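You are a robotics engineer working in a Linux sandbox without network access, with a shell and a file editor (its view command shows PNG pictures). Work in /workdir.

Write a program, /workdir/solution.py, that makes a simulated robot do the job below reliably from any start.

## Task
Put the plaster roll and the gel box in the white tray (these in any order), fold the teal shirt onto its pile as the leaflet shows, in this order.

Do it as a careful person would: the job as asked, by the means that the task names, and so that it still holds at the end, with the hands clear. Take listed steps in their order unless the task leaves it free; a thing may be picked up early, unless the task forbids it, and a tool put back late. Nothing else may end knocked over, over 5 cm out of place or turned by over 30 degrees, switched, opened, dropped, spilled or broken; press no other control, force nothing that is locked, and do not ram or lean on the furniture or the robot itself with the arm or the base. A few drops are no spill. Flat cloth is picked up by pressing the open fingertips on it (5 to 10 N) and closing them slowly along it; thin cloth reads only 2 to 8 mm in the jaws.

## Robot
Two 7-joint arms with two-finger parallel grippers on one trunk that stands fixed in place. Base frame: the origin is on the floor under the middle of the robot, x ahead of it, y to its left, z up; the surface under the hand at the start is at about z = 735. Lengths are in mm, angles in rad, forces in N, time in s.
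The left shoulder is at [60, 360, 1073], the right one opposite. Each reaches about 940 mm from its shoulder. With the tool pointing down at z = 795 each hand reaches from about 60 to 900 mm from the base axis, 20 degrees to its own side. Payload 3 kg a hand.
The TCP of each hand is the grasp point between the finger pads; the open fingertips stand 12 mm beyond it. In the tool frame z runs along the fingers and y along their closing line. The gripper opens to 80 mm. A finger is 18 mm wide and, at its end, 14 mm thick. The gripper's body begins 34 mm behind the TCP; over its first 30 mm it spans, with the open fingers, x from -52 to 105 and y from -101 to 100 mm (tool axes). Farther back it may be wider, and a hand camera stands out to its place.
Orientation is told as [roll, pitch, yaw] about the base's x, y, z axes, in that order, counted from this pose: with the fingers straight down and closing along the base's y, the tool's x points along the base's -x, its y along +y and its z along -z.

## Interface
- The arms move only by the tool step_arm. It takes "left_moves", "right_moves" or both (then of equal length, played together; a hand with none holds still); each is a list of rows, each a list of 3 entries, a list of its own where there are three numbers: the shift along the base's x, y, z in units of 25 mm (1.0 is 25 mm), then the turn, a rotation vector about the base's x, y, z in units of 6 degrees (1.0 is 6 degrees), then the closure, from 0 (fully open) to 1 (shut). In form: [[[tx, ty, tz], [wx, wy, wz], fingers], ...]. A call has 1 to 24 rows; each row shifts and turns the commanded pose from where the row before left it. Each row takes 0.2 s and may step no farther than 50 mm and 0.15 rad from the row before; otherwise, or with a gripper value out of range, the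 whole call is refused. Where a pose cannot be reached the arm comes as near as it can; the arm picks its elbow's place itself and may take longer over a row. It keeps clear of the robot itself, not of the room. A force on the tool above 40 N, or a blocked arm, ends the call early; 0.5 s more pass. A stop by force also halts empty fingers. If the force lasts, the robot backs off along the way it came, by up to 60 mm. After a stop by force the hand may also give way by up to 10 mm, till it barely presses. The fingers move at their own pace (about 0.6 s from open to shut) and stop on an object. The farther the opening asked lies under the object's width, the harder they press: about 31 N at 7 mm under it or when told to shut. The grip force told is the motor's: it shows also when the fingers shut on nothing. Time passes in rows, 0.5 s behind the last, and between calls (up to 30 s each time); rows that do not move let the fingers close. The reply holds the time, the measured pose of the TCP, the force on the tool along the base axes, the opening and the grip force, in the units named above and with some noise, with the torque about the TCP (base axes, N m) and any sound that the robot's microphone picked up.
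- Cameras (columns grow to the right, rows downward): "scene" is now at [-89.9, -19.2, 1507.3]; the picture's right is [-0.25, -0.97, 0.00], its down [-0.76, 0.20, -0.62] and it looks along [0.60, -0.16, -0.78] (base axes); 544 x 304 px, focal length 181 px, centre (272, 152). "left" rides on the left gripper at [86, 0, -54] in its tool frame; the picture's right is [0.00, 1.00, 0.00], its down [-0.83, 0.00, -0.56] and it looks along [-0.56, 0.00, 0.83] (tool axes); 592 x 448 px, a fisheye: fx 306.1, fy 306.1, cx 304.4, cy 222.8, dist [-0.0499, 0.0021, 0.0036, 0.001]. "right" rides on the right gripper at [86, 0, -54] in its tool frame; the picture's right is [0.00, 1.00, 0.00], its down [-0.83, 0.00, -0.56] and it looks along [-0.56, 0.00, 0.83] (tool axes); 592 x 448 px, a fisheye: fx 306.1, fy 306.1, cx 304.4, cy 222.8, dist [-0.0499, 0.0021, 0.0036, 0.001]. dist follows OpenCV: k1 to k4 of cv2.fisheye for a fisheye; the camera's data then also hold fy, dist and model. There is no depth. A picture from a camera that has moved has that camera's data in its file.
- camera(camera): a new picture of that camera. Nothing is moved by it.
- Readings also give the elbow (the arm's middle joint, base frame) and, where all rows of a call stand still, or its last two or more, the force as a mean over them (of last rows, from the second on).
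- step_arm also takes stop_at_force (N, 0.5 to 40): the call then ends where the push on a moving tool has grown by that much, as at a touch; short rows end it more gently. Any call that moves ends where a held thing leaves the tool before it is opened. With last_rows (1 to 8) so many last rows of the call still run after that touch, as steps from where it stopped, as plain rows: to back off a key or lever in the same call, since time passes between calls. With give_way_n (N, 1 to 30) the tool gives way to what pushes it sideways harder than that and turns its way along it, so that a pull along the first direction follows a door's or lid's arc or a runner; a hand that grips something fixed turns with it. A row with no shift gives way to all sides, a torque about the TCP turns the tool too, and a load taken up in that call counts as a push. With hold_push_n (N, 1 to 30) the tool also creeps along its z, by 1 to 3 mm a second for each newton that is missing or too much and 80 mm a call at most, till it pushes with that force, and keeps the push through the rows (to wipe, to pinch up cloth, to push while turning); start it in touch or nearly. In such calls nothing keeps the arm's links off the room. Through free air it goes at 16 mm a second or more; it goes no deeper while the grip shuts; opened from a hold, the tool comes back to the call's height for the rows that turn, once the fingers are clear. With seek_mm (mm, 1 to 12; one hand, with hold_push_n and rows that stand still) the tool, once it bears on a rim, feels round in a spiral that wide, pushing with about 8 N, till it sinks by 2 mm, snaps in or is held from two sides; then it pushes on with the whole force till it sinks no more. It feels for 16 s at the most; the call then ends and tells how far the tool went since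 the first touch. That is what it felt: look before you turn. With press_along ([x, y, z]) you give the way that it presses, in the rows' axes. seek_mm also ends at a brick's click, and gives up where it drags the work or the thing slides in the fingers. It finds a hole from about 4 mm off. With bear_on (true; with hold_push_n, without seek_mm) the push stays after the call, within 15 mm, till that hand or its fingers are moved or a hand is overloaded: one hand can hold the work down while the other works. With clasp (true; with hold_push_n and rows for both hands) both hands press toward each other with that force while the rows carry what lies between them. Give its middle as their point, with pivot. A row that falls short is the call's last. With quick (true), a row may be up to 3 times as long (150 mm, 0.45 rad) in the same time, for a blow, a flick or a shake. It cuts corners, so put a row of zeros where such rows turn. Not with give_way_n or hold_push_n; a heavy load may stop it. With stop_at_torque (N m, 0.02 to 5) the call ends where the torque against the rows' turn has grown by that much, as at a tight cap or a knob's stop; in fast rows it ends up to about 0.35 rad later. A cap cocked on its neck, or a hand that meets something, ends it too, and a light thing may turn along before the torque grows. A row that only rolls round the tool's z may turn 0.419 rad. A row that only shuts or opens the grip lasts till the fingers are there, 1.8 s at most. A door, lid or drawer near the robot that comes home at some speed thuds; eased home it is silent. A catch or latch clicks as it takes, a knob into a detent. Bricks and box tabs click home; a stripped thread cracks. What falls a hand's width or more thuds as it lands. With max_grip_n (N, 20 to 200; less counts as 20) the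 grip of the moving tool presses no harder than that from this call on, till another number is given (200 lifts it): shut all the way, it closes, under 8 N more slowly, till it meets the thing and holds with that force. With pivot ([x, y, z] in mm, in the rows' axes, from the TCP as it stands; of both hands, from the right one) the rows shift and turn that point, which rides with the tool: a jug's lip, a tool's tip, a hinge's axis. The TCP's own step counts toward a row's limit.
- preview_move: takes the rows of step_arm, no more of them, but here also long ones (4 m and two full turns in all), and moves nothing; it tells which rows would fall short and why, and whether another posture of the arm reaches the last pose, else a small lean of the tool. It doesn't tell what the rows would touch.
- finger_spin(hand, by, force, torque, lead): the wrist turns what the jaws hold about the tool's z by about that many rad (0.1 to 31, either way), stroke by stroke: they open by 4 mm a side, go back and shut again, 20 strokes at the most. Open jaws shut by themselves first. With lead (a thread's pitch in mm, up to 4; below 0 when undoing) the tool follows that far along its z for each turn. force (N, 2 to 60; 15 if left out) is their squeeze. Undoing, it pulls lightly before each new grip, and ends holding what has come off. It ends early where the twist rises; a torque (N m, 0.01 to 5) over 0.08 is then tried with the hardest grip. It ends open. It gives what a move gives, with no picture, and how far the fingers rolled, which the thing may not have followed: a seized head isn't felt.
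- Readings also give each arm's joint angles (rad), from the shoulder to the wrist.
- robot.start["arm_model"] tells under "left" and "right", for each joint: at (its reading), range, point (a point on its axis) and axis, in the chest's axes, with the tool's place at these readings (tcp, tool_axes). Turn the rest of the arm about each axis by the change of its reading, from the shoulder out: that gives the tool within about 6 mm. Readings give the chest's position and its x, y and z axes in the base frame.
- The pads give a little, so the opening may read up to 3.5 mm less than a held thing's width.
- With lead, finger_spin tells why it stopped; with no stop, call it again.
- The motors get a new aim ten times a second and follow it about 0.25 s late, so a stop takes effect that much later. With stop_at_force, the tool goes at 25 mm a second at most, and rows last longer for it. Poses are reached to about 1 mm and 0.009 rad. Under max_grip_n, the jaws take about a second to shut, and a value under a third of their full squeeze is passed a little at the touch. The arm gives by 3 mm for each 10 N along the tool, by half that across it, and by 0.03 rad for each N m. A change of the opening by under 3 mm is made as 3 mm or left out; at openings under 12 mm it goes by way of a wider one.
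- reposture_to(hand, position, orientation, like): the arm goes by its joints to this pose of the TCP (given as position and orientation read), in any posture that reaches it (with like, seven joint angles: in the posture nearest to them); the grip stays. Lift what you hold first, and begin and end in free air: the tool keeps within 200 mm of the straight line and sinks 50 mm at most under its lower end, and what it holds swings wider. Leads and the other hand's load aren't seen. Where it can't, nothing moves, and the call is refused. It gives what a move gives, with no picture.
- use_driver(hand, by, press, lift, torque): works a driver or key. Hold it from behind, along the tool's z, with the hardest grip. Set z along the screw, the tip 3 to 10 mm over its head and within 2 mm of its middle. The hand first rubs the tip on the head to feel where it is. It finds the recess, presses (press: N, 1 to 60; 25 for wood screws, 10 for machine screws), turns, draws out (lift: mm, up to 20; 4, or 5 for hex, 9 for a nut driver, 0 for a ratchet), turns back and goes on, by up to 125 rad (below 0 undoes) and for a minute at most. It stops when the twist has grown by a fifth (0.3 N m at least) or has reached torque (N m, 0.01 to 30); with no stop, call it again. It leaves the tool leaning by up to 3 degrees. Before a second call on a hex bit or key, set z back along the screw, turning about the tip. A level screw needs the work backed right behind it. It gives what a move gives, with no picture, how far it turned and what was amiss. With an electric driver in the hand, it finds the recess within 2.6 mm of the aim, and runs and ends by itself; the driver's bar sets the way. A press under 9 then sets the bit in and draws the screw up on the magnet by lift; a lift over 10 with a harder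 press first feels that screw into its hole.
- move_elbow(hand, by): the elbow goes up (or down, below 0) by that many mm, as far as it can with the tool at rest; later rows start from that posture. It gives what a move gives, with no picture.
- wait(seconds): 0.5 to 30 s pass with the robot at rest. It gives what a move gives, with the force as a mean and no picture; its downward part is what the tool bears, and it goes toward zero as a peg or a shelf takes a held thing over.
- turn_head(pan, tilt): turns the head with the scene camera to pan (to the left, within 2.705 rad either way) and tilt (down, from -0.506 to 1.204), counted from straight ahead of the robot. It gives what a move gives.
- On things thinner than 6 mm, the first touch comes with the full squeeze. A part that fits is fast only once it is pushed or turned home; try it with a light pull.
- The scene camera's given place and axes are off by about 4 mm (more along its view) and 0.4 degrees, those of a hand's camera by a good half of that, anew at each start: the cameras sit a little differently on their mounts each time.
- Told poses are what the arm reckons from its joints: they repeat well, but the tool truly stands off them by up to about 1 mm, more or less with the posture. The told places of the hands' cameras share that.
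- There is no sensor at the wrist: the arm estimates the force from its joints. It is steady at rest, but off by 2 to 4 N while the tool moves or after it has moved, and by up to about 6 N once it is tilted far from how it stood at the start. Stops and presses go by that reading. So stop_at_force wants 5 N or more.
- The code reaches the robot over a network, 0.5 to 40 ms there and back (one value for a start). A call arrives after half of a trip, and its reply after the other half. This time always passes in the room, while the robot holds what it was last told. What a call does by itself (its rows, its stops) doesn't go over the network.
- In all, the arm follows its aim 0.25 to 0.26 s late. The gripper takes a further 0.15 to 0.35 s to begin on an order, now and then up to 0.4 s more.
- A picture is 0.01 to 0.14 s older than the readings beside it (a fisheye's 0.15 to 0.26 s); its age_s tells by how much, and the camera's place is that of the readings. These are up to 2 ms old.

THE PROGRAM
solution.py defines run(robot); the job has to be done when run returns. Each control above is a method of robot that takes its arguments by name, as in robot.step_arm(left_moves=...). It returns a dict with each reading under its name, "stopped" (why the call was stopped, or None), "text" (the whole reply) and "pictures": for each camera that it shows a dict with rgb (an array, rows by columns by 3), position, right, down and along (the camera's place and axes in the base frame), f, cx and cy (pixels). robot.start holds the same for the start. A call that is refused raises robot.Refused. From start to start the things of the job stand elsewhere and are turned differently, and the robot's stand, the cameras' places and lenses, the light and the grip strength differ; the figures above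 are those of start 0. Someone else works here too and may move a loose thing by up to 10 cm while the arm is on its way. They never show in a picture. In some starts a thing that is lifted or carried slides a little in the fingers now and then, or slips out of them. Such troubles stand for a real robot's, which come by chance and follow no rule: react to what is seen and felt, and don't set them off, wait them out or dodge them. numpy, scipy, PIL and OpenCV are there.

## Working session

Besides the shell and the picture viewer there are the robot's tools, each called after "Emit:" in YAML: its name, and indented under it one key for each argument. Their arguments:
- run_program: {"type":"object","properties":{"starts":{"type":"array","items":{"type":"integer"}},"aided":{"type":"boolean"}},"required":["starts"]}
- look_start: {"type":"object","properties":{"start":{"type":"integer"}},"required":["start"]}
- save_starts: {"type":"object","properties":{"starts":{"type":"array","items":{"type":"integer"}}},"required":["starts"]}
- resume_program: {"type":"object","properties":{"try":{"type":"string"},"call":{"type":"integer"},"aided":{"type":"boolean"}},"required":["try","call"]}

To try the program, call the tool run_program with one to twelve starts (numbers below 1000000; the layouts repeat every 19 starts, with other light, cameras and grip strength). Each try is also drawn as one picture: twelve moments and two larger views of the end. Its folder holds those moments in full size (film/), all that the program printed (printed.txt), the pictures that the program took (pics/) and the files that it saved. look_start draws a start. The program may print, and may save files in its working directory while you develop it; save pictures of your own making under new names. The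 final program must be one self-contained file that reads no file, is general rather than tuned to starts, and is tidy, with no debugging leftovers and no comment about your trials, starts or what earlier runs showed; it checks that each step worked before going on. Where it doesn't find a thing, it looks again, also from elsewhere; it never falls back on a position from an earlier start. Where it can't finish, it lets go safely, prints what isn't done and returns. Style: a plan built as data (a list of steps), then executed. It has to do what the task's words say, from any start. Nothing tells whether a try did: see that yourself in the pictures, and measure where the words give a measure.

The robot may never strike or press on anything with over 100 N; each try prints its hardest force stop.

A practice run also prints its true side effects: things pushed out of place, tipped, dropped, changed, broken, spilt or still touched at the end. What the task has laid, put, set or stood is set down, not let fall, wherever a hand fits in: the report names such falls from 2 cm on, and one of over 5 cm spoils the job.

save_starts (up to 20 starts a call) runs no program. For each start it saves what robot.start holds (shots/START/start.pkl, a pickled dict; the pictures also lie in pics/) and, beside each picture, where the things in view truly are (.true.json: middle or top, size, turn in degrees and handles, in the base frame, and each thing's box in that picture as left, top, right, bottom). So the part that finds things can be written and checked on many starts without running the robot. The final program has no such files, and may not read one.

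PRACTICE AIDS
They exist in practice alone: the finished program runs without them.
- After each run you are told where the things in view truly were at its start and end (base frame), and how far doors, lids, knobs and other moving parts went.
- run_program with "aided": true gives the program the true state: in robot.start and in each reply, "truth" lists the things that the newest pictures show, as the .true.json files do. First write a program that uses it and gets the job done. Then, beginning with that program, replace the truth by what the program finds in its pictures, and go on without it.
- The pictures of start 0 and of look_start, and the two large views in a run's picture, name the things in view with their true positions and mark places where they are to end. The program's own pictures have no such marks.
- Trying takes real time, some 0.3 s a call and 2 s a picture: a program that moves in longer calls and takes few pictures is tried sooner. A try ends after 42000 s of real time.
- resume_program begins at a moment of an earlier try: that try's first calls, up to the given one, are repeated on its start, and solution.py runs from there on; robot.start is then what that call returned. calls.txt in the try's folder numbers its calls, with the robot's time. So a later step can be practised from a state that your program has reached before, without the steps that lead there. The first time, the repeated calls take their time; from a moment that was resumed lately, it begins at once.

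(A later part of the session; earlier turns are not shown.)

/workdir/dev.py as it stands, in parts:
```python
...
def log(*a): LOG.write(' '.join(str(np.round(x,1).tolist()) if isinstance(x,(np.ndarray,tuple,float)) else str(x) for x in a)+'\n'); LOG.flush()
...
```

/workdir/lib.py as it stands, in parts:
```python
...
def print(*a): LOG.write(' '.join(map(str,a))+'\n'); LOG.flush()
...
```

View /workdir/v/a.png

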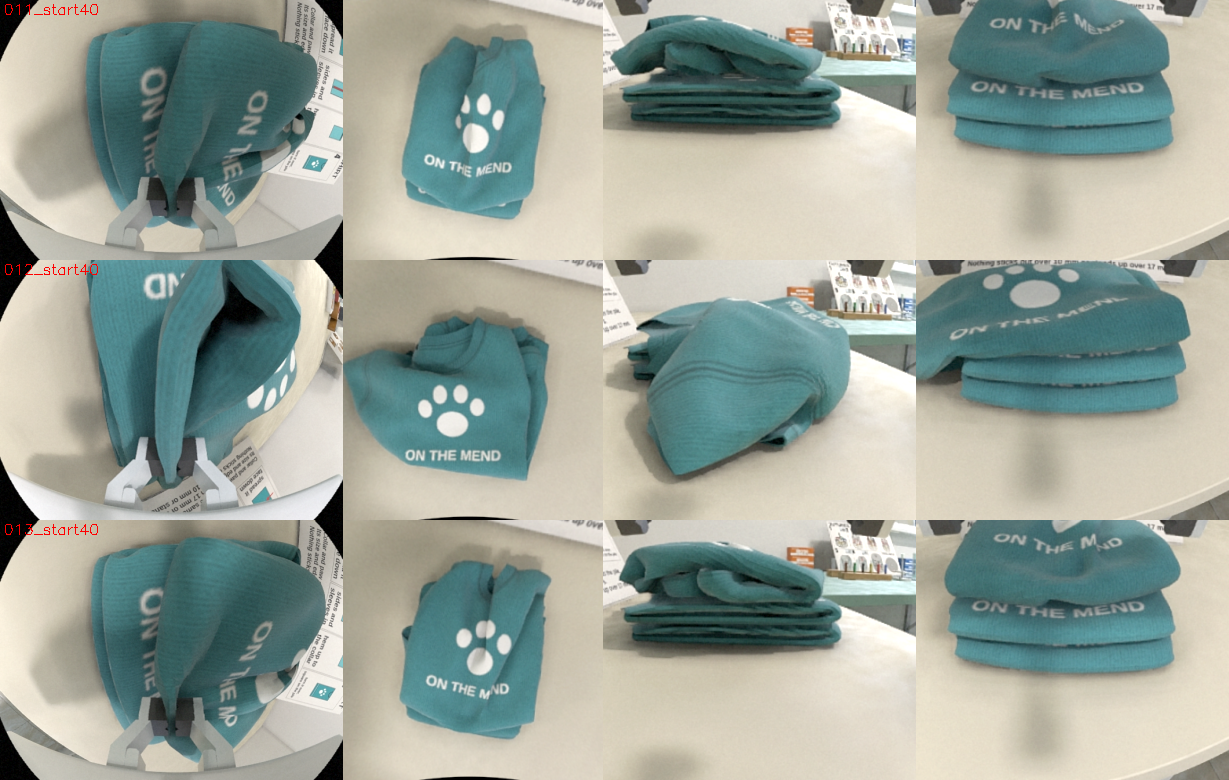

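```bash
cd /workdir && cat > hang.py <<'E'
import sys,glob,ast,numpy as np,re
for n in sys.argv[1:]:
  for d in sorted(glob.glob(f'runs/{int(n):03d}_*')):
    Z=[ast.literal_eval(l.split(' ',2)[2]) for l in open(d+'/log.txt') if l.startswith('Z')]; W=[l.split()[1] for l in open(d+'/log.txt') if l.startswith('W')]
    h=[i for i,z in enumerate(Z) if z['top_z']>900]
    if not h: continue
    def w(z):
        c=np.array(z['corners']); return [int(np.linalg.norm(c[0]-c[1])),int(np.linalg.norm(c[2]-c[3]))]
    z=Z[h[-1]]; o=np.array(z['own_corners'])
    print(d[5:],'w',W[-1],'packet',w(Z[h[0]-1]),Z[h[0]-1]['top_z'],'hem',int(np.linalg.norm(np.subtract(*Z[h[0]-1]['own_corners'][:2]))),'| hang: top',z['top_z'],'neck',z['neck'][2],'hem z',o[:2,2],'cuff z',o[2:,2],'hem w',int(np.linalg.norm(o[0]-o[1])),'| end',w(Z[-1]),Z[-1]['top_z'])
E
python3 hang.py 9 10; sed -n 1,200p /dev/null; S=40,39 python3 - <<'E'
import cv2,glob,numpy as np
ims=[]
for d in ('runs/009_start26','runs/009_start35','runs/009_start28','runs/010_start40'):
    for f in sorted(glob.glob(d+'/pics/*_scene.png'))[-2:]:
        if '000_' in f: continue
        ims.append(cv2.resize(cv2.imread(f)[40:220,250:430],None,fx=2,fy=2,interpolation=cv2.INTER_CUBIC))
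print(len(ims))
E
```

```text
009_start20 w 6.6 packet [142, 165] 777.0 hem 78 | hang: top 1011.0 neck 773.0 hem z [775. 810.] cuff z [851. 870.] hem w 65 | end [148, 159] 821.0
009_start21 w 8.4 packet [201, 163] 786.0 hem 170 | hang: top 1013.0 neck 773.0 hem z [803. 817.] cuff z [870. 873.] hem w 111 | end [196, 169] 823.0
009_start22 w 4.4 packet [186, 111] 770.0 hem 199 | hang: top 1012.0 neck 811.0 hem z [789. 784.] cuff z [901. 780.] hem w 123 | end [155, 107] 836.0
009_start23 w 8.2 packet [173, 166] 772.0 hem 65 | hang: top 1019.0 neck 810.0 hem z [819. 809.] cuff z [905. 888.] hem w 54 | end [90, 153] 829.0
009_start26 w 6.2 packet [182, 225] 776.0 hem 59 | hang: top 1009.0 neck 772.0 hem z [811. 814.] cuff z [860. 850.] hem w 34 | end [211, 224] 816.0
009_start27 w 7.2 packet [171, 165] 774.0 hem 51 | hang: top 1016.0 neck 787.0 hem z [811. 809.] cuff z [881. 870.] hem w 27 | end [118, 161] 830.0
009_start28 w 8.0 packet [127, 165] 775.0 hem 81 | hang: top 1014.0 neck 780.0 hem z [813. 813.] cuff z [856. 879.] hem w 35 | end [150, 157] 819.0
009_start30 w 10.3 packet [168, 165] 778.0 hem 57 | hang: top 1021.0 neck 806.0 hem z [823. 810.] cuff z [919. 876.] hem w 47 | end [140, 159] 815.0
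009_start33 w 7.4 packet [140, 152] 774.0 hem 19 | hang: top 1013.0 neck 787.0 hem z [807. 814.] cuff z [871. 884.] hem w 10 | end [212, 216] 827.0
009_start34 w 9.4 packet [169, 153] 781.0 hem 80 | hang: top 1017.0 neck 801.0 hem z [821. 820.] cuff z [912. 882.] hem w 31 | end [104, 162] 826.0
009_start35 w 4.6 packet [173, 165] 772.0 hem 58 | hang: top 1012.0 neck 781.0 hem z [781. 805.] cuff z [866. 857.] hem w 72 | end [206, 206] 821.0
009_start37 w 7.6 packet [186, 111] 766.0 hem 219 | hang: top 1016.0 neck 811.0 hem z [807. 795.] cuff z [922. 779.] hem w 114 | end [160, 120] 829.0
010_start39 w 5.3 packet [180, 188] 774.0 hem 66 | hang: top 1020.0 neck 814.0 hem z [807. 799.] cuff z [906. 891.] hem w 63 | end [177, 179] 832.0
010_start40 w 7.0 packet [166, 188] 768.0 hem 83 | hang: top 1013.0 neck 773.0 hem z [795. 785.] cuff z [791. 807.] hem w 95 | end [207, 204] 833.0
010_start43 w 4.8 packet [215, 223] 770.0 hem 64 | hang: top 1018.0 neck 798.0 hem z [798. 802.] cuff z [845. 836.] hem w 64 | end [179, 186] 822.0
010_start44 w 4.8 packet [179, 194] 774.0 hem 94 | hang: top 1019.0 neck 795.0 hem z [804. 800.] cuff z [836. 819.] hem w 49 | end [138, 149] 827.0
010_start46 w 4.4 packet [200, 220] 780.0 hem 62 | hang: top 1020.0 neck 793.0 hem z [805. 796.] cuff z [825. 799.] hem w 76 | end [177, 194] 834.0
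010_start48 w 4.1 packet [202, 216] 775.0 hem 83 | hang: top 1014.0 neck 799.0 hem z [779. 791.] cuff z [826. 818.] hem w 111 | end [182, 158] 832.0
010_start50 w 6.2 packet [212, 205] 778.0 hem 77 | hang: top 1021.0 neck 821.0 hem z [824. 833.] cuff z [898. 890.] hem w 49 | end [116, 167] 826.0
010_start56 w 6.2 packet [201, 198] 774.0 hem 88 | hang: top 1021.0 neck 826.0 hem z [817. 804.] cuff z [887. 905.] hem w 88 | end [196, 192] 819.0
7
```

```bash
cd /workdir && ls && cat c1_base.py && cat mk.sh
```

```text
__pycache__
c1_base.py
c2_tray.py
c3_cloth.py
c4_plan.py
chk.py
clr.py
dev.py
e.py
e8.py
e8_old.py
er.py
hang.py
lib.py
log.txt
logs.sh
mk.sh
mock.py
multi.py
old_c3_run9.txt
osheet.py
pics
pv.py
rs.py
runs
sheet.py
shots
solution.py
start0
t1.py
truth.py
v
vt.py
"""Puts the plaster roll and the gel box in the tray, then folds the shirt onto its pile.

Lengths are in mm and angles in degrees.  Poses name the point between the fingertips.
"""
from collections import namedtuple

import cv2
import numpy as np
from scipy.ndimage import map_coordinates
from scipy.optimize import least_squares
from scipy.spatial.distance import cdist
from scipy.spatial.transform import Rotation

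TABLE = 735.0
HANDS = ("left", "right")
SIDE = {"left": 1, "right": -1}
SHOULDER = {hand: np.array([60.0, 360.0 * side, 1073.0]) for hand, side in SIDE.items()}
OPEN = 80.0
TIP = 12.0                      # the fingertips stand this far beyond the TCP
WRIST_REACH = 710.0             # farthest that a wrist is asked to go from its shoulder


class Trouble(Exception):
    """A step could not be done."""


# ---------------------------------------------------------------------------- geometry

def heading(angle):
    return np.array([np.cos(np.radians(angle)), np.sin(np.radians(angle))])


def bearing(vector):
    return np.degrees(np.arctan2(vector[1], vector[0]))


def wrapped(angle, period=360.0):
    return (angle + period / 2) % period - period / 2


def rectangle(length, width):
    return np.array([(1, 1), (-1, 1), (-1, -1), (1, -1)]) * (length / 2, width / 2)


def along_line(corners, spacing, closed=False):
    """Evenly spaced points on a line through the corners."""
    corners = np.vstack([corners, corners[0]]) if closed else np.asarray(corners, float)
    way = np.r_[0, np.cumsum(np.linalg.norm(np.diff(corners, axis=0), axis=1))]
    marks = np.arange(0, way[-1], spacing)
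    return np.stack([np.interp(marks, way, corners[:, k]) for k in (0, 1)], axis=1)


class Place(namedtuple("Place", "x y yaw")):
    """Where a thing lies on the table: its own axes are u (along its yaw) and v (to the left)."""

    @property
    def xy(self):
        return np.array([self.x, self.y])

    @property
    def axes(self):
        return np.array([heading(self.yaw), heading(self.yaw + 90)])

    def at(self, points):
        return np.asarray(points, float) @ self.axes + self.xy

    def local(self, points):
        return (np.asarray(points, float) - self.xy) @ self.axes.T

    def moved(self, shift):
        return Place(*(self.xy + shift), self.yaw)


class Pose(namedtuple("Pose", "x y z yaw pitch roll opening", defaults=(0.0, 0.0, 0.0, OPEN))):
    """A hand's fingertips, the tool's angles from straight down, and the opening asked."""

    @property
    def xy(self):
        return np.array([self.x, self.y])

    @property
    def turn(self):
        return Rotation.from_euler("xyz", [self.roll, self.pitch, self.yaw], degrees=True)

    @property
    def pointing(self):
        return self.turn.apply([0.0, 0.0, -1.0])

    @property
    def tcp(self):
        return np.array(self[:3]) - TIP * self.pointing

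    def but(self, **changes):
        return self._replace(**changes)

    def moved(self, shift=(0.0, 0.0), up=0.0, **changes):
        return self._replace(x=self.x + shift[0], y=self.y + shift[1], z=self.z + up, **changes)

    def toward(self, other, share):
        return Pose(*(np.array(self) + (np.array(other) - np.array(self)) * share))


def reaches(hand, pose):
    """Whether the wrist stays within the arm's length of the shoulder."""
    flange = pose.tcp - 207 * pose.pointing
    back = SHOULDER[hand] - flange
    across = back - pose.pointing * (back @ pose.pointing)
    return np.linalg.norm(back - 88 * across / np.linalg.norm(across)) <= WRIST_REACH


def leaned(hand, pose, most=18):
    """The pose with the least lean about the closing line that brings it into reach."""
    for lean in range(0, most + 1, 2):
        for pitch in (pose.pitch - lean, pose.pitch + lean):
            if reaches(hand, pose.but(pitch=pitch)):
                return pose.but(pitch=pitch)
    return pose.but(pitch=pose.pitch - most)


# ---------------------------------------------------------------------------- the arms

PARKED = {"left": Pose(430, 330, 1020), "right": Pose(430, -400, 1020)}


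class Arms:
    """Moves the hands through lists of poses and keeps the newest readings."""

    def __init__(self, robot):
        self.robot = robot
        self.readings = robot.start
        self.opening = {hand: OPEN for hand in HANDS}

    def pose(self, hand):
        roll, pitch, yaw = np.degrees(self.readings[hand + "_orientation"])
        tcp = Pose(*self.readings[hand + "_position"], yaw, pitch, roll, self.opening[hand])
        return Pose(*(np.array(tcp[:3]) + TIP * tcp.pointing), *tcp[3:])

    def width(self, hand):
        return self.readings[hand + "_width"]

    def move(self, ways, step=48.0, **options):
        """Takes each hand named through its poses, the hands in step with each other."""
        tracks = {hand: [self.pose(hand)] for hand in ways}
        for goals in zip(*ways.values()):
            legs = [(track[-1], goal) for track, goal in zip(tracks.values(), goals)]
            count = max(self.rows_needed(begin, end, step) for begin, end in legs)
            for track, (begin, end) in zip(tracks.values(), legs):
                track += [begin.toward(end, (k + 1) / count) for k in range(count)]
        length = len(next(iter(tracks.values()))) - 1
        for first in range(0, length, 24):
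            parts = {hand: track[first:first + 25] for hand, track in tracks.items()}
            moves = {hand + "_moves": [self.row(a, b) for a, b in zip(part, part[1:])]
                     for hand, part in parts.items()}
            self.readings = self.robot.step_arm(**moves, **options)
            self.opening.update({hand: part[-1].opening for hand, part in parts.items()})
            if self.readings["stopped"] or any(np.linalg.norm(self.pose(hand).xy - part[-1].xy) > 12
                                               for hand, part in parts.items()):
                return False
        return True

    @staticmethod
    def rows_needed(begin, end, step):
        turn = np.linalg.norm(np.array(end[3:6]) - np.array(begin[3:6]))
        if abs(end.yaw - begin.yaw) > 1:
            turn *= 1.0 + abs(np.sin(np.radians(max(abs(begin.pitch), abs(end.pitch))))) / 2
        shift = np.linalg.norm(np.array(end[:3]) - np.array(begin[:3]))
        return max(1, int(np.ceil(shift / step)), int(np.ceil(turn / 8.4)))

    @staticmethod
    def row(begin, end):
        turn = (end.turn * begin.turn.inv()).as_rotvec(degrees=True)
        closure = float(np.clip(1 - end.opening / OPEN, 0, 1))
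        return [((end.tcp - begin.tcp) / 25).tolist(), (turn / 6).tolist(), closure]

    def untwist(self, hand):
        """Brings an arm whose joints have wound up back to its plain posture, elbow up."""
        joints, pose = self.readings[hand + "_joint angles"], self.pose(hand)
        if abs(joints[2]) < 0.7 and abs(joints[4]) < 1.0:
            return
        way = SIDE[hand] * np.radians(bearing(pose.xy - SHOULDER[hand][:2]))
        plain = [-way, 0.2, 0.0, 2.0, 0.0, 1.0, SIDE[hand] * np.radians(pose.yaw) - way]
        try:
            self.readings = self.robot.reposture_to(hand=hand, position=list(self.readings[hand + "_position"]),
                                                    orientation=list(self.readings[hand + "_orientation"]),
                                                    like=[float(angle) for angle in plain])
        except self.robot.Refused:
            pass

    def travel(self, goals, rest=0):
        """A move high through free air, which has to arrive, with some still rows at its end."""
        for _ in range(3):
            arrived = self.move({hand: [goal] * (1 + rest) for hand, goal in goals.items()})
            if self.readings["stopped"]:
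                self.rise(height=950)
            for hand in goals:
                self.untwist(hand)
            if arrived:
                return
        raise Trouble("an arm could not get where it had to go")

    def rise(self, hands=HANDS, height=880.0):
        """Lifts the hands straight up, clear of all that stands on the table."""
        low = {hand: [self.pose(hand).but(z=height)] for hand in hands if self.pose(hand).z < height - 5}
        if low:
            self.move(low)

    def park(self, hands=HANDS):
        self.rise()
        away = {hand: PARKED[hand] for hand in hands
                if np.abs(np.subtract(self.pose(hand), PARKED[hand])).max() > 8}
        if away:
            self.travel(away)

    def picture(self, hand):
        return self.robot.camera(camera=hand)["pictures"][hand]

    def look(self, hand, point, height=1065.0):
        """A picture from over a point of the table, with the other hand out of the way."""
        self.park([other for other in HANDS if other != hand])
        goal = Pose(point[0], point[1], height, pitch=15)
        while not reaches(hand, goal):
            goal = goal.moved(-10 * heading(bearing(goal.xy - SHOULDER[hand][:2])))
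        self.travel({hand: goal}, rest=4)
        return self.picture(hand)


# ---------------------------------------------------------------------------- pictures

GRIPPER_IN_PICTURE = np.array([
    (0, 380), (80, 380), (135, 288), (215, 288), (215, 345), (170, 405), (440, 405),
    (398, 345), (398, 288), (478, 288), (535, 380), (592, 380), (592, 448), (0, 448)])


def project(picture, points):
    """Columns and rows at which a hand's fisheye camera shows points of the base frame."""
    rays = points - np.array(picture["position"])
    x, y, z = (rays @ np.array(picture[axis]) for axis in ("right", "down", "along"))
    radius = np.hypot(x, y) + 1e-9
    angle = np.arctan2(radius, z)
    bent = angle * np.polyval([*picture["dist"][::-1], 1.0], angle ** 2) / radius
    return picture["cx"] + picture["f"] * bent * x, picture["cy"] + picture["fy"] * bent * y


class Map:
    """A picture redrawn on a level plane: rows run along x and columns along y."""

    def __init__(self, picture, z, centre, half, scale=1.0):
        self.z, self.scale = z, scale
        self.camera = np.array(picture["position"], float)
        self.origin = np.asarray(centre, float) - half
        ticks = np.arange(0, 2 * half, scale)
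        x, y = np.meshgrid(self.origin[0] + ticks, self.origin[1] + ticks, indexing="ij")
        columns, rows = (a.astype(np.float32) for a in project(picture, np.dstack([x, y, 0 * x + z])))
        usable = np.zeros(picture["rgb"].shape[:2], np.uint8)
        cv2.circle(usable, (int(picture["cx"]), int(picture["cy"])), 300, 1, -1)
        cv2.fillPoly(usable, [GRIPPER_IN_PICTURE], 0)
        usable[:2] = usable[:, :2] = usable[:, -2:] = 0
        self.seen = cv2.remap(usable, columns, rows, cv2.INTER_NEAREST) > 0
        self.rgb = cv2.remap(picture["rgb"].astype(np.float32), columns, rows, cv2.INTER_LINEAR)

    def points(self, mask):
        return np.argwhere(mask) * self.scale + self.origin

    def sample(self, field, points):
        cells = (np.asarray(points) - self.origin) / self.scale
        return map_coordinates(np.asarray(field, np.float32), np.moveaxis(cells, -1, 0),
                               order=1, mode="nearest")

    def hues(self, blur=1.2):
        """Red over green and green over blue, as logarithms, whatever the brightness."""
        red, green, blue = np.log(cv2.GaussianBlur(self.rgb, (0, 0), blur / self.scale) + 4).transpose(2, 0, 1)
        return red - green, green - blue

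    def hues_off_table(self):
        """The hues less those of the bare table, which fills most of the map."""
        redness, yellowness = self.hues()
        bare = self.seen & ~self.teal() & (self.rgb.min(axis=2) > 0.7 * np.median(self.rgb[self.seen]))
        return redness - np.median(redness[bare]), yellowness - np.median(yellowness[bare])

    def teal(self):
        redness, yellowness = self.hues()
        return (redness < -0.3) & (redness + yellowness < -0.16) & self.seen

    def lowered(self, points, z):
        """Where the map shows points that truly lie at the height z."""
        share = (self.camera[2] - self.z) / (self.camera[2] - z)
        return self.camera[:2] + (points - self.camera[:2]) * share

    def distance(self, mask):
        """Distance from the mask's edge, below zero inside it."""
        inside, outside = (cv2.distanceTransform(m.astype(np.uint8), cv2.DIST_L2, 5) for m in (mask, ~mask))
        return np.where(mask, 0.5 - inside, outside - 0.5) * self.scale

    def match(self, mask, outline, yaws, band=24.0, within=1000.0, cell=4.0):
        """The place where the mask best fills the outline and leaves a band round it free."""
        field = cv2.resize(np.where(mask, 1.0, -1.0 * self.seen).astype(np.float32), None,
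                           fx=self.scale / cell, fy=self.scale / cell, interpolation=cv2.INTER_AREA)
        middle = (outline.min(axis=0) + outline.max(axis=0)) / 2
        half = int((np.linalg.norm(outline - middle, axis=1).max() + band) / cell) + 1
        off_centre = np.hypot(*(np.indices(field.shape) + 0.5 - len(field) / 2)) * cell
        field = np.pad(field, half)
        best = (-1.0, None)
        for yaw in yaws:
            corners = Place(0, 0, yaw).at(outline - middle) / cell + half
            shape = np.zeros((2 * half + 1,) * 2, np.uint8)
            cv2.fillPoly(shape, [np.round(corners[:, ::-1]).astype(np.int32)], 1)
            ring = (cv2.distanceTransform(1 - shape, cv2.DIST_L2, 3) * cell <= band) & (shape == 0)
            weights = (shape / shape.sum() - ring / ring.sum()).astype(np.float32) / 2
            scores = cv2.matchTemplate(field, weights, cv2.TM_CCORR)
            _, score, _, (column, row) = cv2.minMaxLoc(scores, np.uint8(off_centre <= within))
            if score > best[0]:
                centre = Place(*(self.origin + (np.array([row, column]) + 0.5) * cell), yaw)
                best = (score, Place(*centre.at(-middle), yaw))
        return best

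    def fit(self, mask, edge, guess):
        """The place that lays the edge points on the mask's edge, and the share that lie on it."""
        distance = self.distance(mask)

        def gaps(values):
            points = Place(*values).at(edge)
            return self.sample(distance, points) * self.sample(self.seen, points)

        values = np.array(guess, float)
        for slack in (8.0, 2.5):
            values = least_squares(gaps, values, loss="cauchy", f_scale=slack, x_scale=(1, 1, 0.3),
                                   diff_step=None, jac="3-point").x
        return Place(*values), np.mean(np.abs(gaps(values)) < 5)

    def run_of(self, mask, starts, direction, longest):
        """How far the mask goes on from each start in a direction."""
        marks = np.arange(0.0, longest)
        inside = self.sample(mask, starts[:, None] + marks[:, None] * direction) > 0.5
        return np.where(inside.all(axis=1), longest, np.argmin(inside, axis=1) - 0.5)

#!/bin/bash
cat c[0-9]_*.py dev.py "$@" > solution.py; python3 -m py_compile solution.py
```

```bash
cd /workdir && cat c3_cloth.py
```

```text
# ---------------------------------------------------------------------------- finding the shirts

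# Half of the spread shirt's outline, from the middle of the hem: u to the collar, v sideways.
HALF_SHIRT = np.array([(0, 0), (0, 165), (260, 165), (247, 203), (337, 257), (405, 135),
                       (435, 60), (447, 53), (434, 28), (430, 0)], float)
SHIRT_MIDDLE = (220, 0)
FOLD_LINE = 93.0                # half the width of a folded shirt
FOLDED_LENGTH = 229.0
STATIONS = np.arange(10, 401, 10)
CLOTH = TABLE + 5               # the plane in which the shirt's outline is read

# The pad and the four toes of the print, from the middle of a folded shirt.
PAW = np.array([(-46, -0.7), (-23.3, -33.4), (-5.7, -12.9), (-6, 12.4), (-24.1, 32.2)])
PILE_PRINT = TABLE + 31
PILE_TOP = TABLE + 42

Sight = namedtuple("Sight", "place view mask")


def half_shirt(side):
    return HALF_SHIRT * (1, side)


def shirt_outline(folded):
    """The shirt's outline with the sides named folded in."""
    outline = np.vstack([half_shirt(1), half_shirt(-1)[-2:0:-1]])
    for side in folded:
        outer = side * outline[:, 1] > FOLD_LINE
        outline[outer] = np.c_[np.where(outline[outer, 0] > 0, 421, 0), np.full(outer.sum(), side * FOLD_LINE)]
    return outline


def find_shirt(job, folded, edge):
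    """Finds the shirt, by the middle of its hem, from the part of its edge whose shape is known."""
    near = job.shirt.at(SHIRT_MIDDLE) if job.shirt else np.array([620.0, -200.0])
    for shift in ((0, 0), (0, 0), (-60, 120), (-60, -120), (-120, 0)):
        view = Map(job.arms.look("right", near + shift + (15, 0)), CLOTH, near, 450)
        mask = view.teal()
        score, guess = max((view.match(mask, shirt_outline(sides), np.arange(-40, 41, 5))
                            for sides in (folded, folded[:-1])), key=lambda entry: entry[0])
        if score < 0.5:
            continue
        shirt, share = max((view.fit(mask, edge, start) for start in (guess, job.shirt or guess)),
                           key=lambda entry: entry[1])
        middle = shirt.at(SHIRT_MIDDLE)
        if share > 0.55 and np.linalg.norm(middle - near) < 130:
            job.shirt = shirt
            job.note(shirt, view, mask)
            return Sight(shirt, view, mask)
        near = guess.at(SHIRT_MIDDLE)
    raise Trouble("the shirt was not found")


def side_edge(sight, side, stations):
    """How far the cloth reaches to one side of the shirt's middle at these distances from the hem."""
    starts = sight.place.at([(u, side * 30) for u in stations])
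    return 30 + sight.view.run_of(sight.mask, starts, side * sight.place.axes[1], 240)


def unmoved(arms, sight):
    """Whether the cloth under the right hand still lies as it was seen."""
    view = Map(arms.picture("right"), sight.view.z, arms.pose("right").xy, 90, 2.0)
    points = view.points(view.seen)
    changed = (sight.view.sample(sight.mask, points) > 0.5) != view.teal()[view.seen]
    job_log("changed", round(float(np.mean(changed * sight.view.sample(sight.view.seen, points))), 2))
    return np.mean(changed * sight.view.sample(sight.view.seen, points)) < 0.12


def spot_paw(picture, near):
    """The place of the folded shirt that shows its paw and the height of that print, or None."""
    view = Map(picture, PILE_PRINT, near, 300)
    _, _, stats, centres = cv2.connectedComponentsWithStats((~view.teal()).astype(np.uint8), connectivity=4)
    areas, centres = stats[:, cv2.CC_STAT_AREA], centres[:, ::-1] * view.scale + view.origin
    blobs = centres[(areas > 150) & (areas < 2600)]
    model = (PAW - PAW.mean(axis=0)) @ (1, 1j)
    best = (3.0, None)
    for pad in centres[(areas > 800) & (areas < 2600)]:
        for yaw in range(0, 360, 10):
            shown = blobs[cdist(Place(*pad, yaw).at(PAW - PAW[0]), blobs).argmin(axis=1)]
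            middle = shown.mean(axis=0)
            factor = np.vdot(model, (shown - middle) @ (1, 1j)) / np.vdot(model, model)
            error = np.sqrt(np.mean(np.abs((shown - middle) @ (1, 1j) - factor * model) ** 2))
            if error < best[0] and 0.85 < abs(factor) < 1.35:
                paw = Place(*(view.camera[:2] + (middle - view.camera[:2]) / abs(factor)), np.angle(factor, deg=True))
                height = view.camera[2] - (view.camera[2] - PILE_PRINT) / abs(factor)
                best = (error, (Place(*paw.at(-PAW.mean(axis=0)), paw.yaw), height))
    return best[1]


def find_paw(job, near):
    """The uppermost shirt of the pile and the height of its print, seen from straight above."""
    for shift in ((0, 0), (0, 0), (-70, -130), (-70, 130), (60, 0), (-120, 0)):
        found = spot_paw(job.arms.look("right", near + shift + (30, 0), 1010), near + shift)
        if found and np.linalg.norm(found[0].xy - near) < 50:
            return found
        near = found[0].xy if found else near
    return None


def find_packet(job):
    """The middle of the shirt that lies folded on the table."""
    near = job.shirt.at((330, 0))
    outline = rectangle(215, 2 * FOLD_LINE)
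    for shift in ((30, 0), (30, 0), (-40, 80), (-40, -80)):
        view = Map(job.arms.look("right", near + shift, 1010), TABLE + 12, near, 250)
        mask = view.teal()
        score, guess = view.match(mask, outline, job.shirt.yaw + np.arange(-20, 21, 5))
        if score > 0.6 and np.linalg.norm(guess.xy - near) < 70:
            packet, _ = view.fit(mask, along_line(outline, 5, closed=True), guess)
            job.note(packet, view, mask)
            return Sight(packet, view, mask)
        near = guess.xy if score > 0.6 else near
    raise Trouble("the folded shirt was not found")


# ---------------------------------------------------------------------------- handling cloth

K = dict(depth=28, cuff=(292, 230), cuff_pull=-24, hem_pull=5, release="B", hem_v=14, hem_depth=38, hem_land=425,
         end_depth=36, lay_roll=35, lay_from=125, lay_to=-113, lay_z=796, lay_top=970, bulge=1.5)

# An edge of the cloth, the way into the cloth, the tool's angles, and how much cloth to gather.
Grip = namedtuple("Grip", "edge inward yaw pitch depth")


def pinch_start(hand, grip, z):
    """The open hand with one fingertip just off the edge and the other on the cloth."""
    inner = Pose(*(grip.edge + grip.inward * grip.depth), z, grip.yaw, grip.pitch, opening=grip.depth + 4)
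    return leaned(hand, inner).moved(-grip.inward * inner.opening / 2)


def hover(arms, grips):
    arms.park([hand for hand in HANDS if hand not in grips])
    arms.travel({hand: pinch_start(hand, grip, 880) for hand, grip in grips.items()}, rest=3)


def pinch(arms, grips, z):
    """Presses the open fingertips on edges of the cloth and gathers the edges between them."""
    for _ in range(4):
        starts = {hand: pinch_start(hand, grip, z) for hand, grip in grips.items()}
        arms.move({hand: [start.moved(up=35), start] for hand, start in starts.items()})
        strokes = {hand: [start] * 3 + [start.moved(grips[hand].inward * grips[hand].depth * np.clip(k - 1, 0, 8) / 16,
                                                    opening=start.opening * max(0, 1 - k / 8)) for k in range(1, 11)]
                   for hand, start in starts.items()}
        arms.move(strokes, hold_push_n=7, press_along=[0, 0, -1])
        grips = {hand: grip._replace(edge=grip.edge + 4 * grip.inward) for hand, grip in grips.items()
                 if not holds_cloth(arms, hand)}
        if not grips:
            return True
        arms.move({hand: [arms.pose(hand).moved(up=35)] for hand in grips})
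    return False


def holds_cloth(arms, hand):
    return arms.width(hand) > 1.2


def swing(begin, end, steps):
    """Poses on an arch that keeps the flap hanging slack over its fold."""
    apex = 0.425 * np.linalg.norm(end.xy - begin.xy)
    poses = []
    for k in range(1, steps + 1):
        share = k / steps if 2 * k <= steps else (1 - np.cos(np.pi * k / steps)) / 2
        off = abs(2 * share - 1)
        rise = 1 - off ** 1.3 if 2 * k <= steps else np.sqrt(1 - off ** 2)
        poses.append(begin.toward(end, share).moved(up=apex * rise))
    return poses


def release_way(here, onward):
    """Poses that open the fingers and stroke the gathered edge flat as they leave it."""
    rows = {"B": ((12, 0, 0), (26, 0, 1), (40, 0, 2), (40, 10, 4), (40, 22, 6), (40, 34, 9), (40, 40, 50)),
            "D": ((12, 0, 0), (26, 0, 0), (40, 0, 0), (40, 10, 0), (40, 22, 1), (40, 34, 2), (40, 46, 5), (40, 48, 50)),
            "E": ((12, 0, 0), (26, 0, 1), (40, 0, 2), (40, 4, 8), (40, 12, 18), (40, 20, 50))}[K["release"]]
    return [here.moved(onward * (opening / 2 - 2 + stroke), up, opening=opening) for opening, stroke, up in rows]


def fold_over(arms, grips, shift, landings, onward, steps):
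    """Draws the pinched shirt along by the shift, swings the pinched edge over and lets it go."""
    ways = {}
    for hand, grip in grips.items():
        held = arms.pose(hand).moved(3 * grip.inward, 6)
        drawn = leaned(hand, held.moved(shift))
        drag = [held.toward(drawn, share) for share in np.linspace(0, 1, 2 + int(np.linalg.norm(shift) / 30))]
        ways[hand] = drag + [leaned(hand, pose) for pose in swing(drawn, landings[hand], steps)]
    arrived = arms.move(ways) and all(holds_cloth(arms, hand) for hand in grips)
    arms.move({hand: [leaned(hand, pose) for pose in release_way(arms.pose(hand), onward[hand])] for hand in grips})
    arms.move({hand: [arms.pose(hand).moved((-30, 40 * SIDE[hand]), 90)] for hand in grips})
    arms.park()
    return arrived


def drop_pinch(arms):
    arms.move({hand: [arms.pose(hand).but(opening=40)] for hand in HANDS})
    arms.park()


# ---------------------------------------------------------------------------- the side folds

CUFF_SLANT = 31.0
HEM_CORNER = (22, 165)
LOOSE = 35.0                    # cloth this far beyond its fold line has not been folded in


def side_grips(sight, side):
    """Grips on what lies beyond the fold line: the near hand takes the sleeve and the other the hem."""
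    shirt, grips = sight.place, {}
    parts = ((K["cuff"], CUFF_SLANT, 0, STATIONS[STATIONS > 230]), (HEM_CORNER, 0, -18, STATIONS[STATIONS < 130]))
    for hand, (point, slant, pitch, stations) in zip(HANDS[::side], parts):
        reach = side_edge(sight, side, stations)
        if reach.max() < FOLD_LINE + LOOSE:
            continue
        if abs(side_edge(sight, side, [point[0]])[0] - point[1]) > 12:
            point, slant = (max(20, stations[reach.argmax()]), reach.max()), 0
        yaw = shirt.yaw + side * slant
        grips[hand] = Grip(shirt.at(np.multiply(point, (1, side))), -side * heading(yaw + 90), yaw, pitch, K["depth"])
    return grips


def side_landings(shirt, side, grips, shift):
    """Where the hands come down: their grips mirrored in the fold line of the shifted shirt."""
    landings = {}
    for hand, grip in grips.items():
        sleeve = SIDE[hand] == side
        u, v = shirt.local(grip.edge + grip.inward * grip.depth)
        spot = shirt.at((u, side * (2 * FOLD_LINE - (K["cuff_pull"] if sleeve else K["hem_pull"])) - v)) + shift
        z = TABLE + 11 + (4 if sleeve and side < 0 else 0)
        landings[hand] = Pose(*spot, z, 2 * shirt.yaw - grip.yaw, grip.pitch, opening=0)
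    return landings


def shift_into_reach(job, grips):
    """How far to draw the spread shirt to the left so that the left hand reaches its part of both folds."""
    shirt = job.shirt
    room = shirt.local(job.tray.at(TRAY))[:, 1].min() - 175
    for leftward in np.arange(15, max(16, min(room, 170)), 5):
        shift = np.array([-min(30, leftward / 2), leftward])
        corner = Pose(*(shirt.at(np.multiply(HEM_CORNER, (1, -1))) + shift - (0, 15)), TABLE, pitch=-18)
        landings = side_landings(shirt, 1, grips, shift - (0, 35))
        if reaches("left", corner) and all(reaches(hand, leaned(hand, pose, 14)) for hand, pose in landings.items()):
            break
    return shift


def fold_side(job, side):
    """Folds one side with its sleeve in, till nothing of it lies beyond the fold line."""
    arms = job.arms
    folded = [1] if side < 0 else []
    edge = job.edge if folded else along_line(half_shirt(-1), 6)
    for attempt in range(5):
        sight = find_shirt(job, folded, edge)
        grips = side_grips(sight, side)
        if not grips:
            straight = np.c_[STATIONS, side * side_edge(sight, side, STATIONS)]
            ends = along_line(HALF_SHIRT[:2] * 0.4, 6), along_line(HALF_SHIRT[6:], 6)
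            job.edge = np.vstack([straight, *ends, *(part * (1, -1) for part in ends)])
            return
        hover(arms, grips)
        if "right" in grips and not unmoved(arms, sight) and attempt < 2:
            continue
        if not pinch(arms, grips, TABLE + 7):
            drop_pinch(arms)
            continue
        shift = side * 15 * sight.place.axes[1] * (len(grips) == 2)
        if side > 0 and len(grips) == 2:
            shift = shift_into_reach(job, grips)
        landings = side_landings(sight.place, side, grips, shift)
        onward = {hand: -side * heading(pose.yaw + 90) for hand, pose in landings.items()}
        fold_over(arms, grips, shift, {hand: leaned(hand, pose) for hand, pose in landings.items()}, onward, 10)
        job.shirt, folded = sight.place.moved(shift), [1, -1] if side < 0 else [1]
    raise Trouble("a side of the shirt would not stay folded in")


# ---------------------------------------------------------------------------- the hem

def fold_hem(job):
    """Both hands take the corners of the hem and lay them on the shoulders."""
    arms = job.arms
    for attempt in range(4):
        sight = find_shirt(job, [1, -1], job.edge)
        shirt, forward = sight.place, sight.place.axes[0]
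        corners = {side: np.median(side_edge(sight, side, range(15, 46, 5))) for side in (1, -1)}
        shoulders = {side: np.median(side_edge(sight, side, range(360, 401, 5))) for side in (1, -1)}
        drift = (shoulders[1] - shoulders[-1] - corners[1] + corners[-1]) / 2
        grips, landings = {}, {}
        for hand, side in SIDE.items():
            v, yaw = side * (corners[side] - K["hem_v"]), shirt.yaw - side * 90
            hem = 40 - np.median(sight.view.run_of(sight.mask, shirt.at([(40, v + k) for k in (-6, 0, 6)]), -forward, 80))
            grips[hand] = Grip(shirt.at((hem, v)), forward, yaw, -14, K["hem_depth"])
            landings[hand] = Pose(*shirt.at((K["hem_land"] - K["hem_depth"], v + drift)), TABLE + 17, yaw, -14, opening=0)
        for back in range(20, 201, 10):
            if all(reaches(hand, pose.moved((60 - back) * forward)) for hand, pose in landings.items()):
                break
        shift = -back * forward
        hover(arms, grips)
        if not unmoved(arms, sight) and attempt < 2:
            continue
        if not pinch(arms, grips, TABLE + 11):
            drop_pinch(arms)
            continue
        job.shirt = shirt.moved(shift)
        landings = {hand: pose.moved(shift) for hand, pose in landings.items()}
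        if not fold_over(arms, grips, shift, landings, dict.fromkeys(HANDS, forward), 16):
            job_log("! hem lost")
        return
    raise Trouble("the hem could not be picked up")


# ---------------------------------------------------------------------------- onto the pile

def find_pile(job):
    found = find_paw(job, job.pile.xy if job.pile else np.array([560.0, -600.0]))
    if not found:
        raise Trouble("the pile was not found")
    job.pile = found[0]
    job_log("pile", tuple(found[0]), found[1])


def lay_on_pile(job):
    """Lets the hanging shirt down on the pile, collar first, and draws the hand back from it."""
    arms, pile = job.arms, job.pile
    over = Pose(*pile.at((K["lay_from"] + 15, 0)), 1000, pile.yaw + 90, 0, -20, 0)
    arms.move({"right": [over] * 4})
    found = spot_paw(arms.picture("right"), pile.xy)
    job_log("over", found and (*found[0], found[1]))
    if found and np.linalg.norm(found[0].xy - pile.xy) > 15:
        pile = job.pile = found[0]
    top = Pose(*pile.at((K["lay_from"], 0)), K["lay_top"], pile.yaw + 90, 0, -20, 0)
    end = Pose(*pile.at((K["lay_to"], 0)), K["lay_z"], pile.yaw + 90, 0, -K["lay_roll"], 0)
    shares = np.linspace(0, 1, 15)
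    arms.move({"right": [top.toward(end, share).but(z=top.z + (end.z - top.z) * share ** K["bulge"]) for share in shares]})
    job.peek()
    back = -pile.axes[0]
    arms.move({"right": [end.moved(back * way, up, opening=opening) for opening, way, up in
                         ((12, 3, 2), (24, 8, 5), (24, 14, 6), (24, 28, 8), (24, 45, 14), (24, 60, 100))]})


def turn_onto_pile(job):
    """Lifts the folded shirt by its fold, turns it over and lays it on the pile."""
    arms = job.arms
    for attempt in range(4):
        sight = find_packet(job)
        packet, forward = sight.place, sight.place.axes[0]
        back = np.median(sight.view.run_of(sight.mask, packet.at([(0, v) for v in range(-20, 21, 5)]), -forward, 200))
        grips = {"right": Grip(packet.at((-back, 0)), forward, packet.yaw - 90, 0, K["end_depth"])}
        hover(arms, grips)
        if not unmoved(arms, sight) and attempt < 2:
            continue
        if not pinch(arms, grips, TABLE + 16):
            drop_pinch(arms)
            continue
        held = arms.pose("right")
        way = [held.moved(3 * forward, 10), held.moved(90 * forward, 150), held.moved(150 * forward).but(z=1000)]
        if not arms.move({"right": [leaned("right", pose) for pose in way]}, step=30) or not holds_cloth(arms, "right"):
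            drop_pinch(arms)
            continue
        lay_on_pile(job)
        return
    raise Trouble("the folded shirt could not be lifted")


def check_pile(job):
    """The print on top has to be higher than the pile's was, and in line with it."""
    found = find_paw(job, job.pile.xy)
    job_log("top", found and (*job.pile.local(found[0].xy), wrapped(found[0].yaw - job.pile.yaw), found[1]))
    if not found or found[1] < PILE_PRINT + 15:
        raise Trouble("the shirt does not show its print on top of the pile")
    if np.abs(job.pile.local(found[0].xy)).max() > 25 or abs(wrapped(found[0].yaw - job.pile.yaw)) > 12:
        raise Trouble("the shirt does not lie square on the pile")
```

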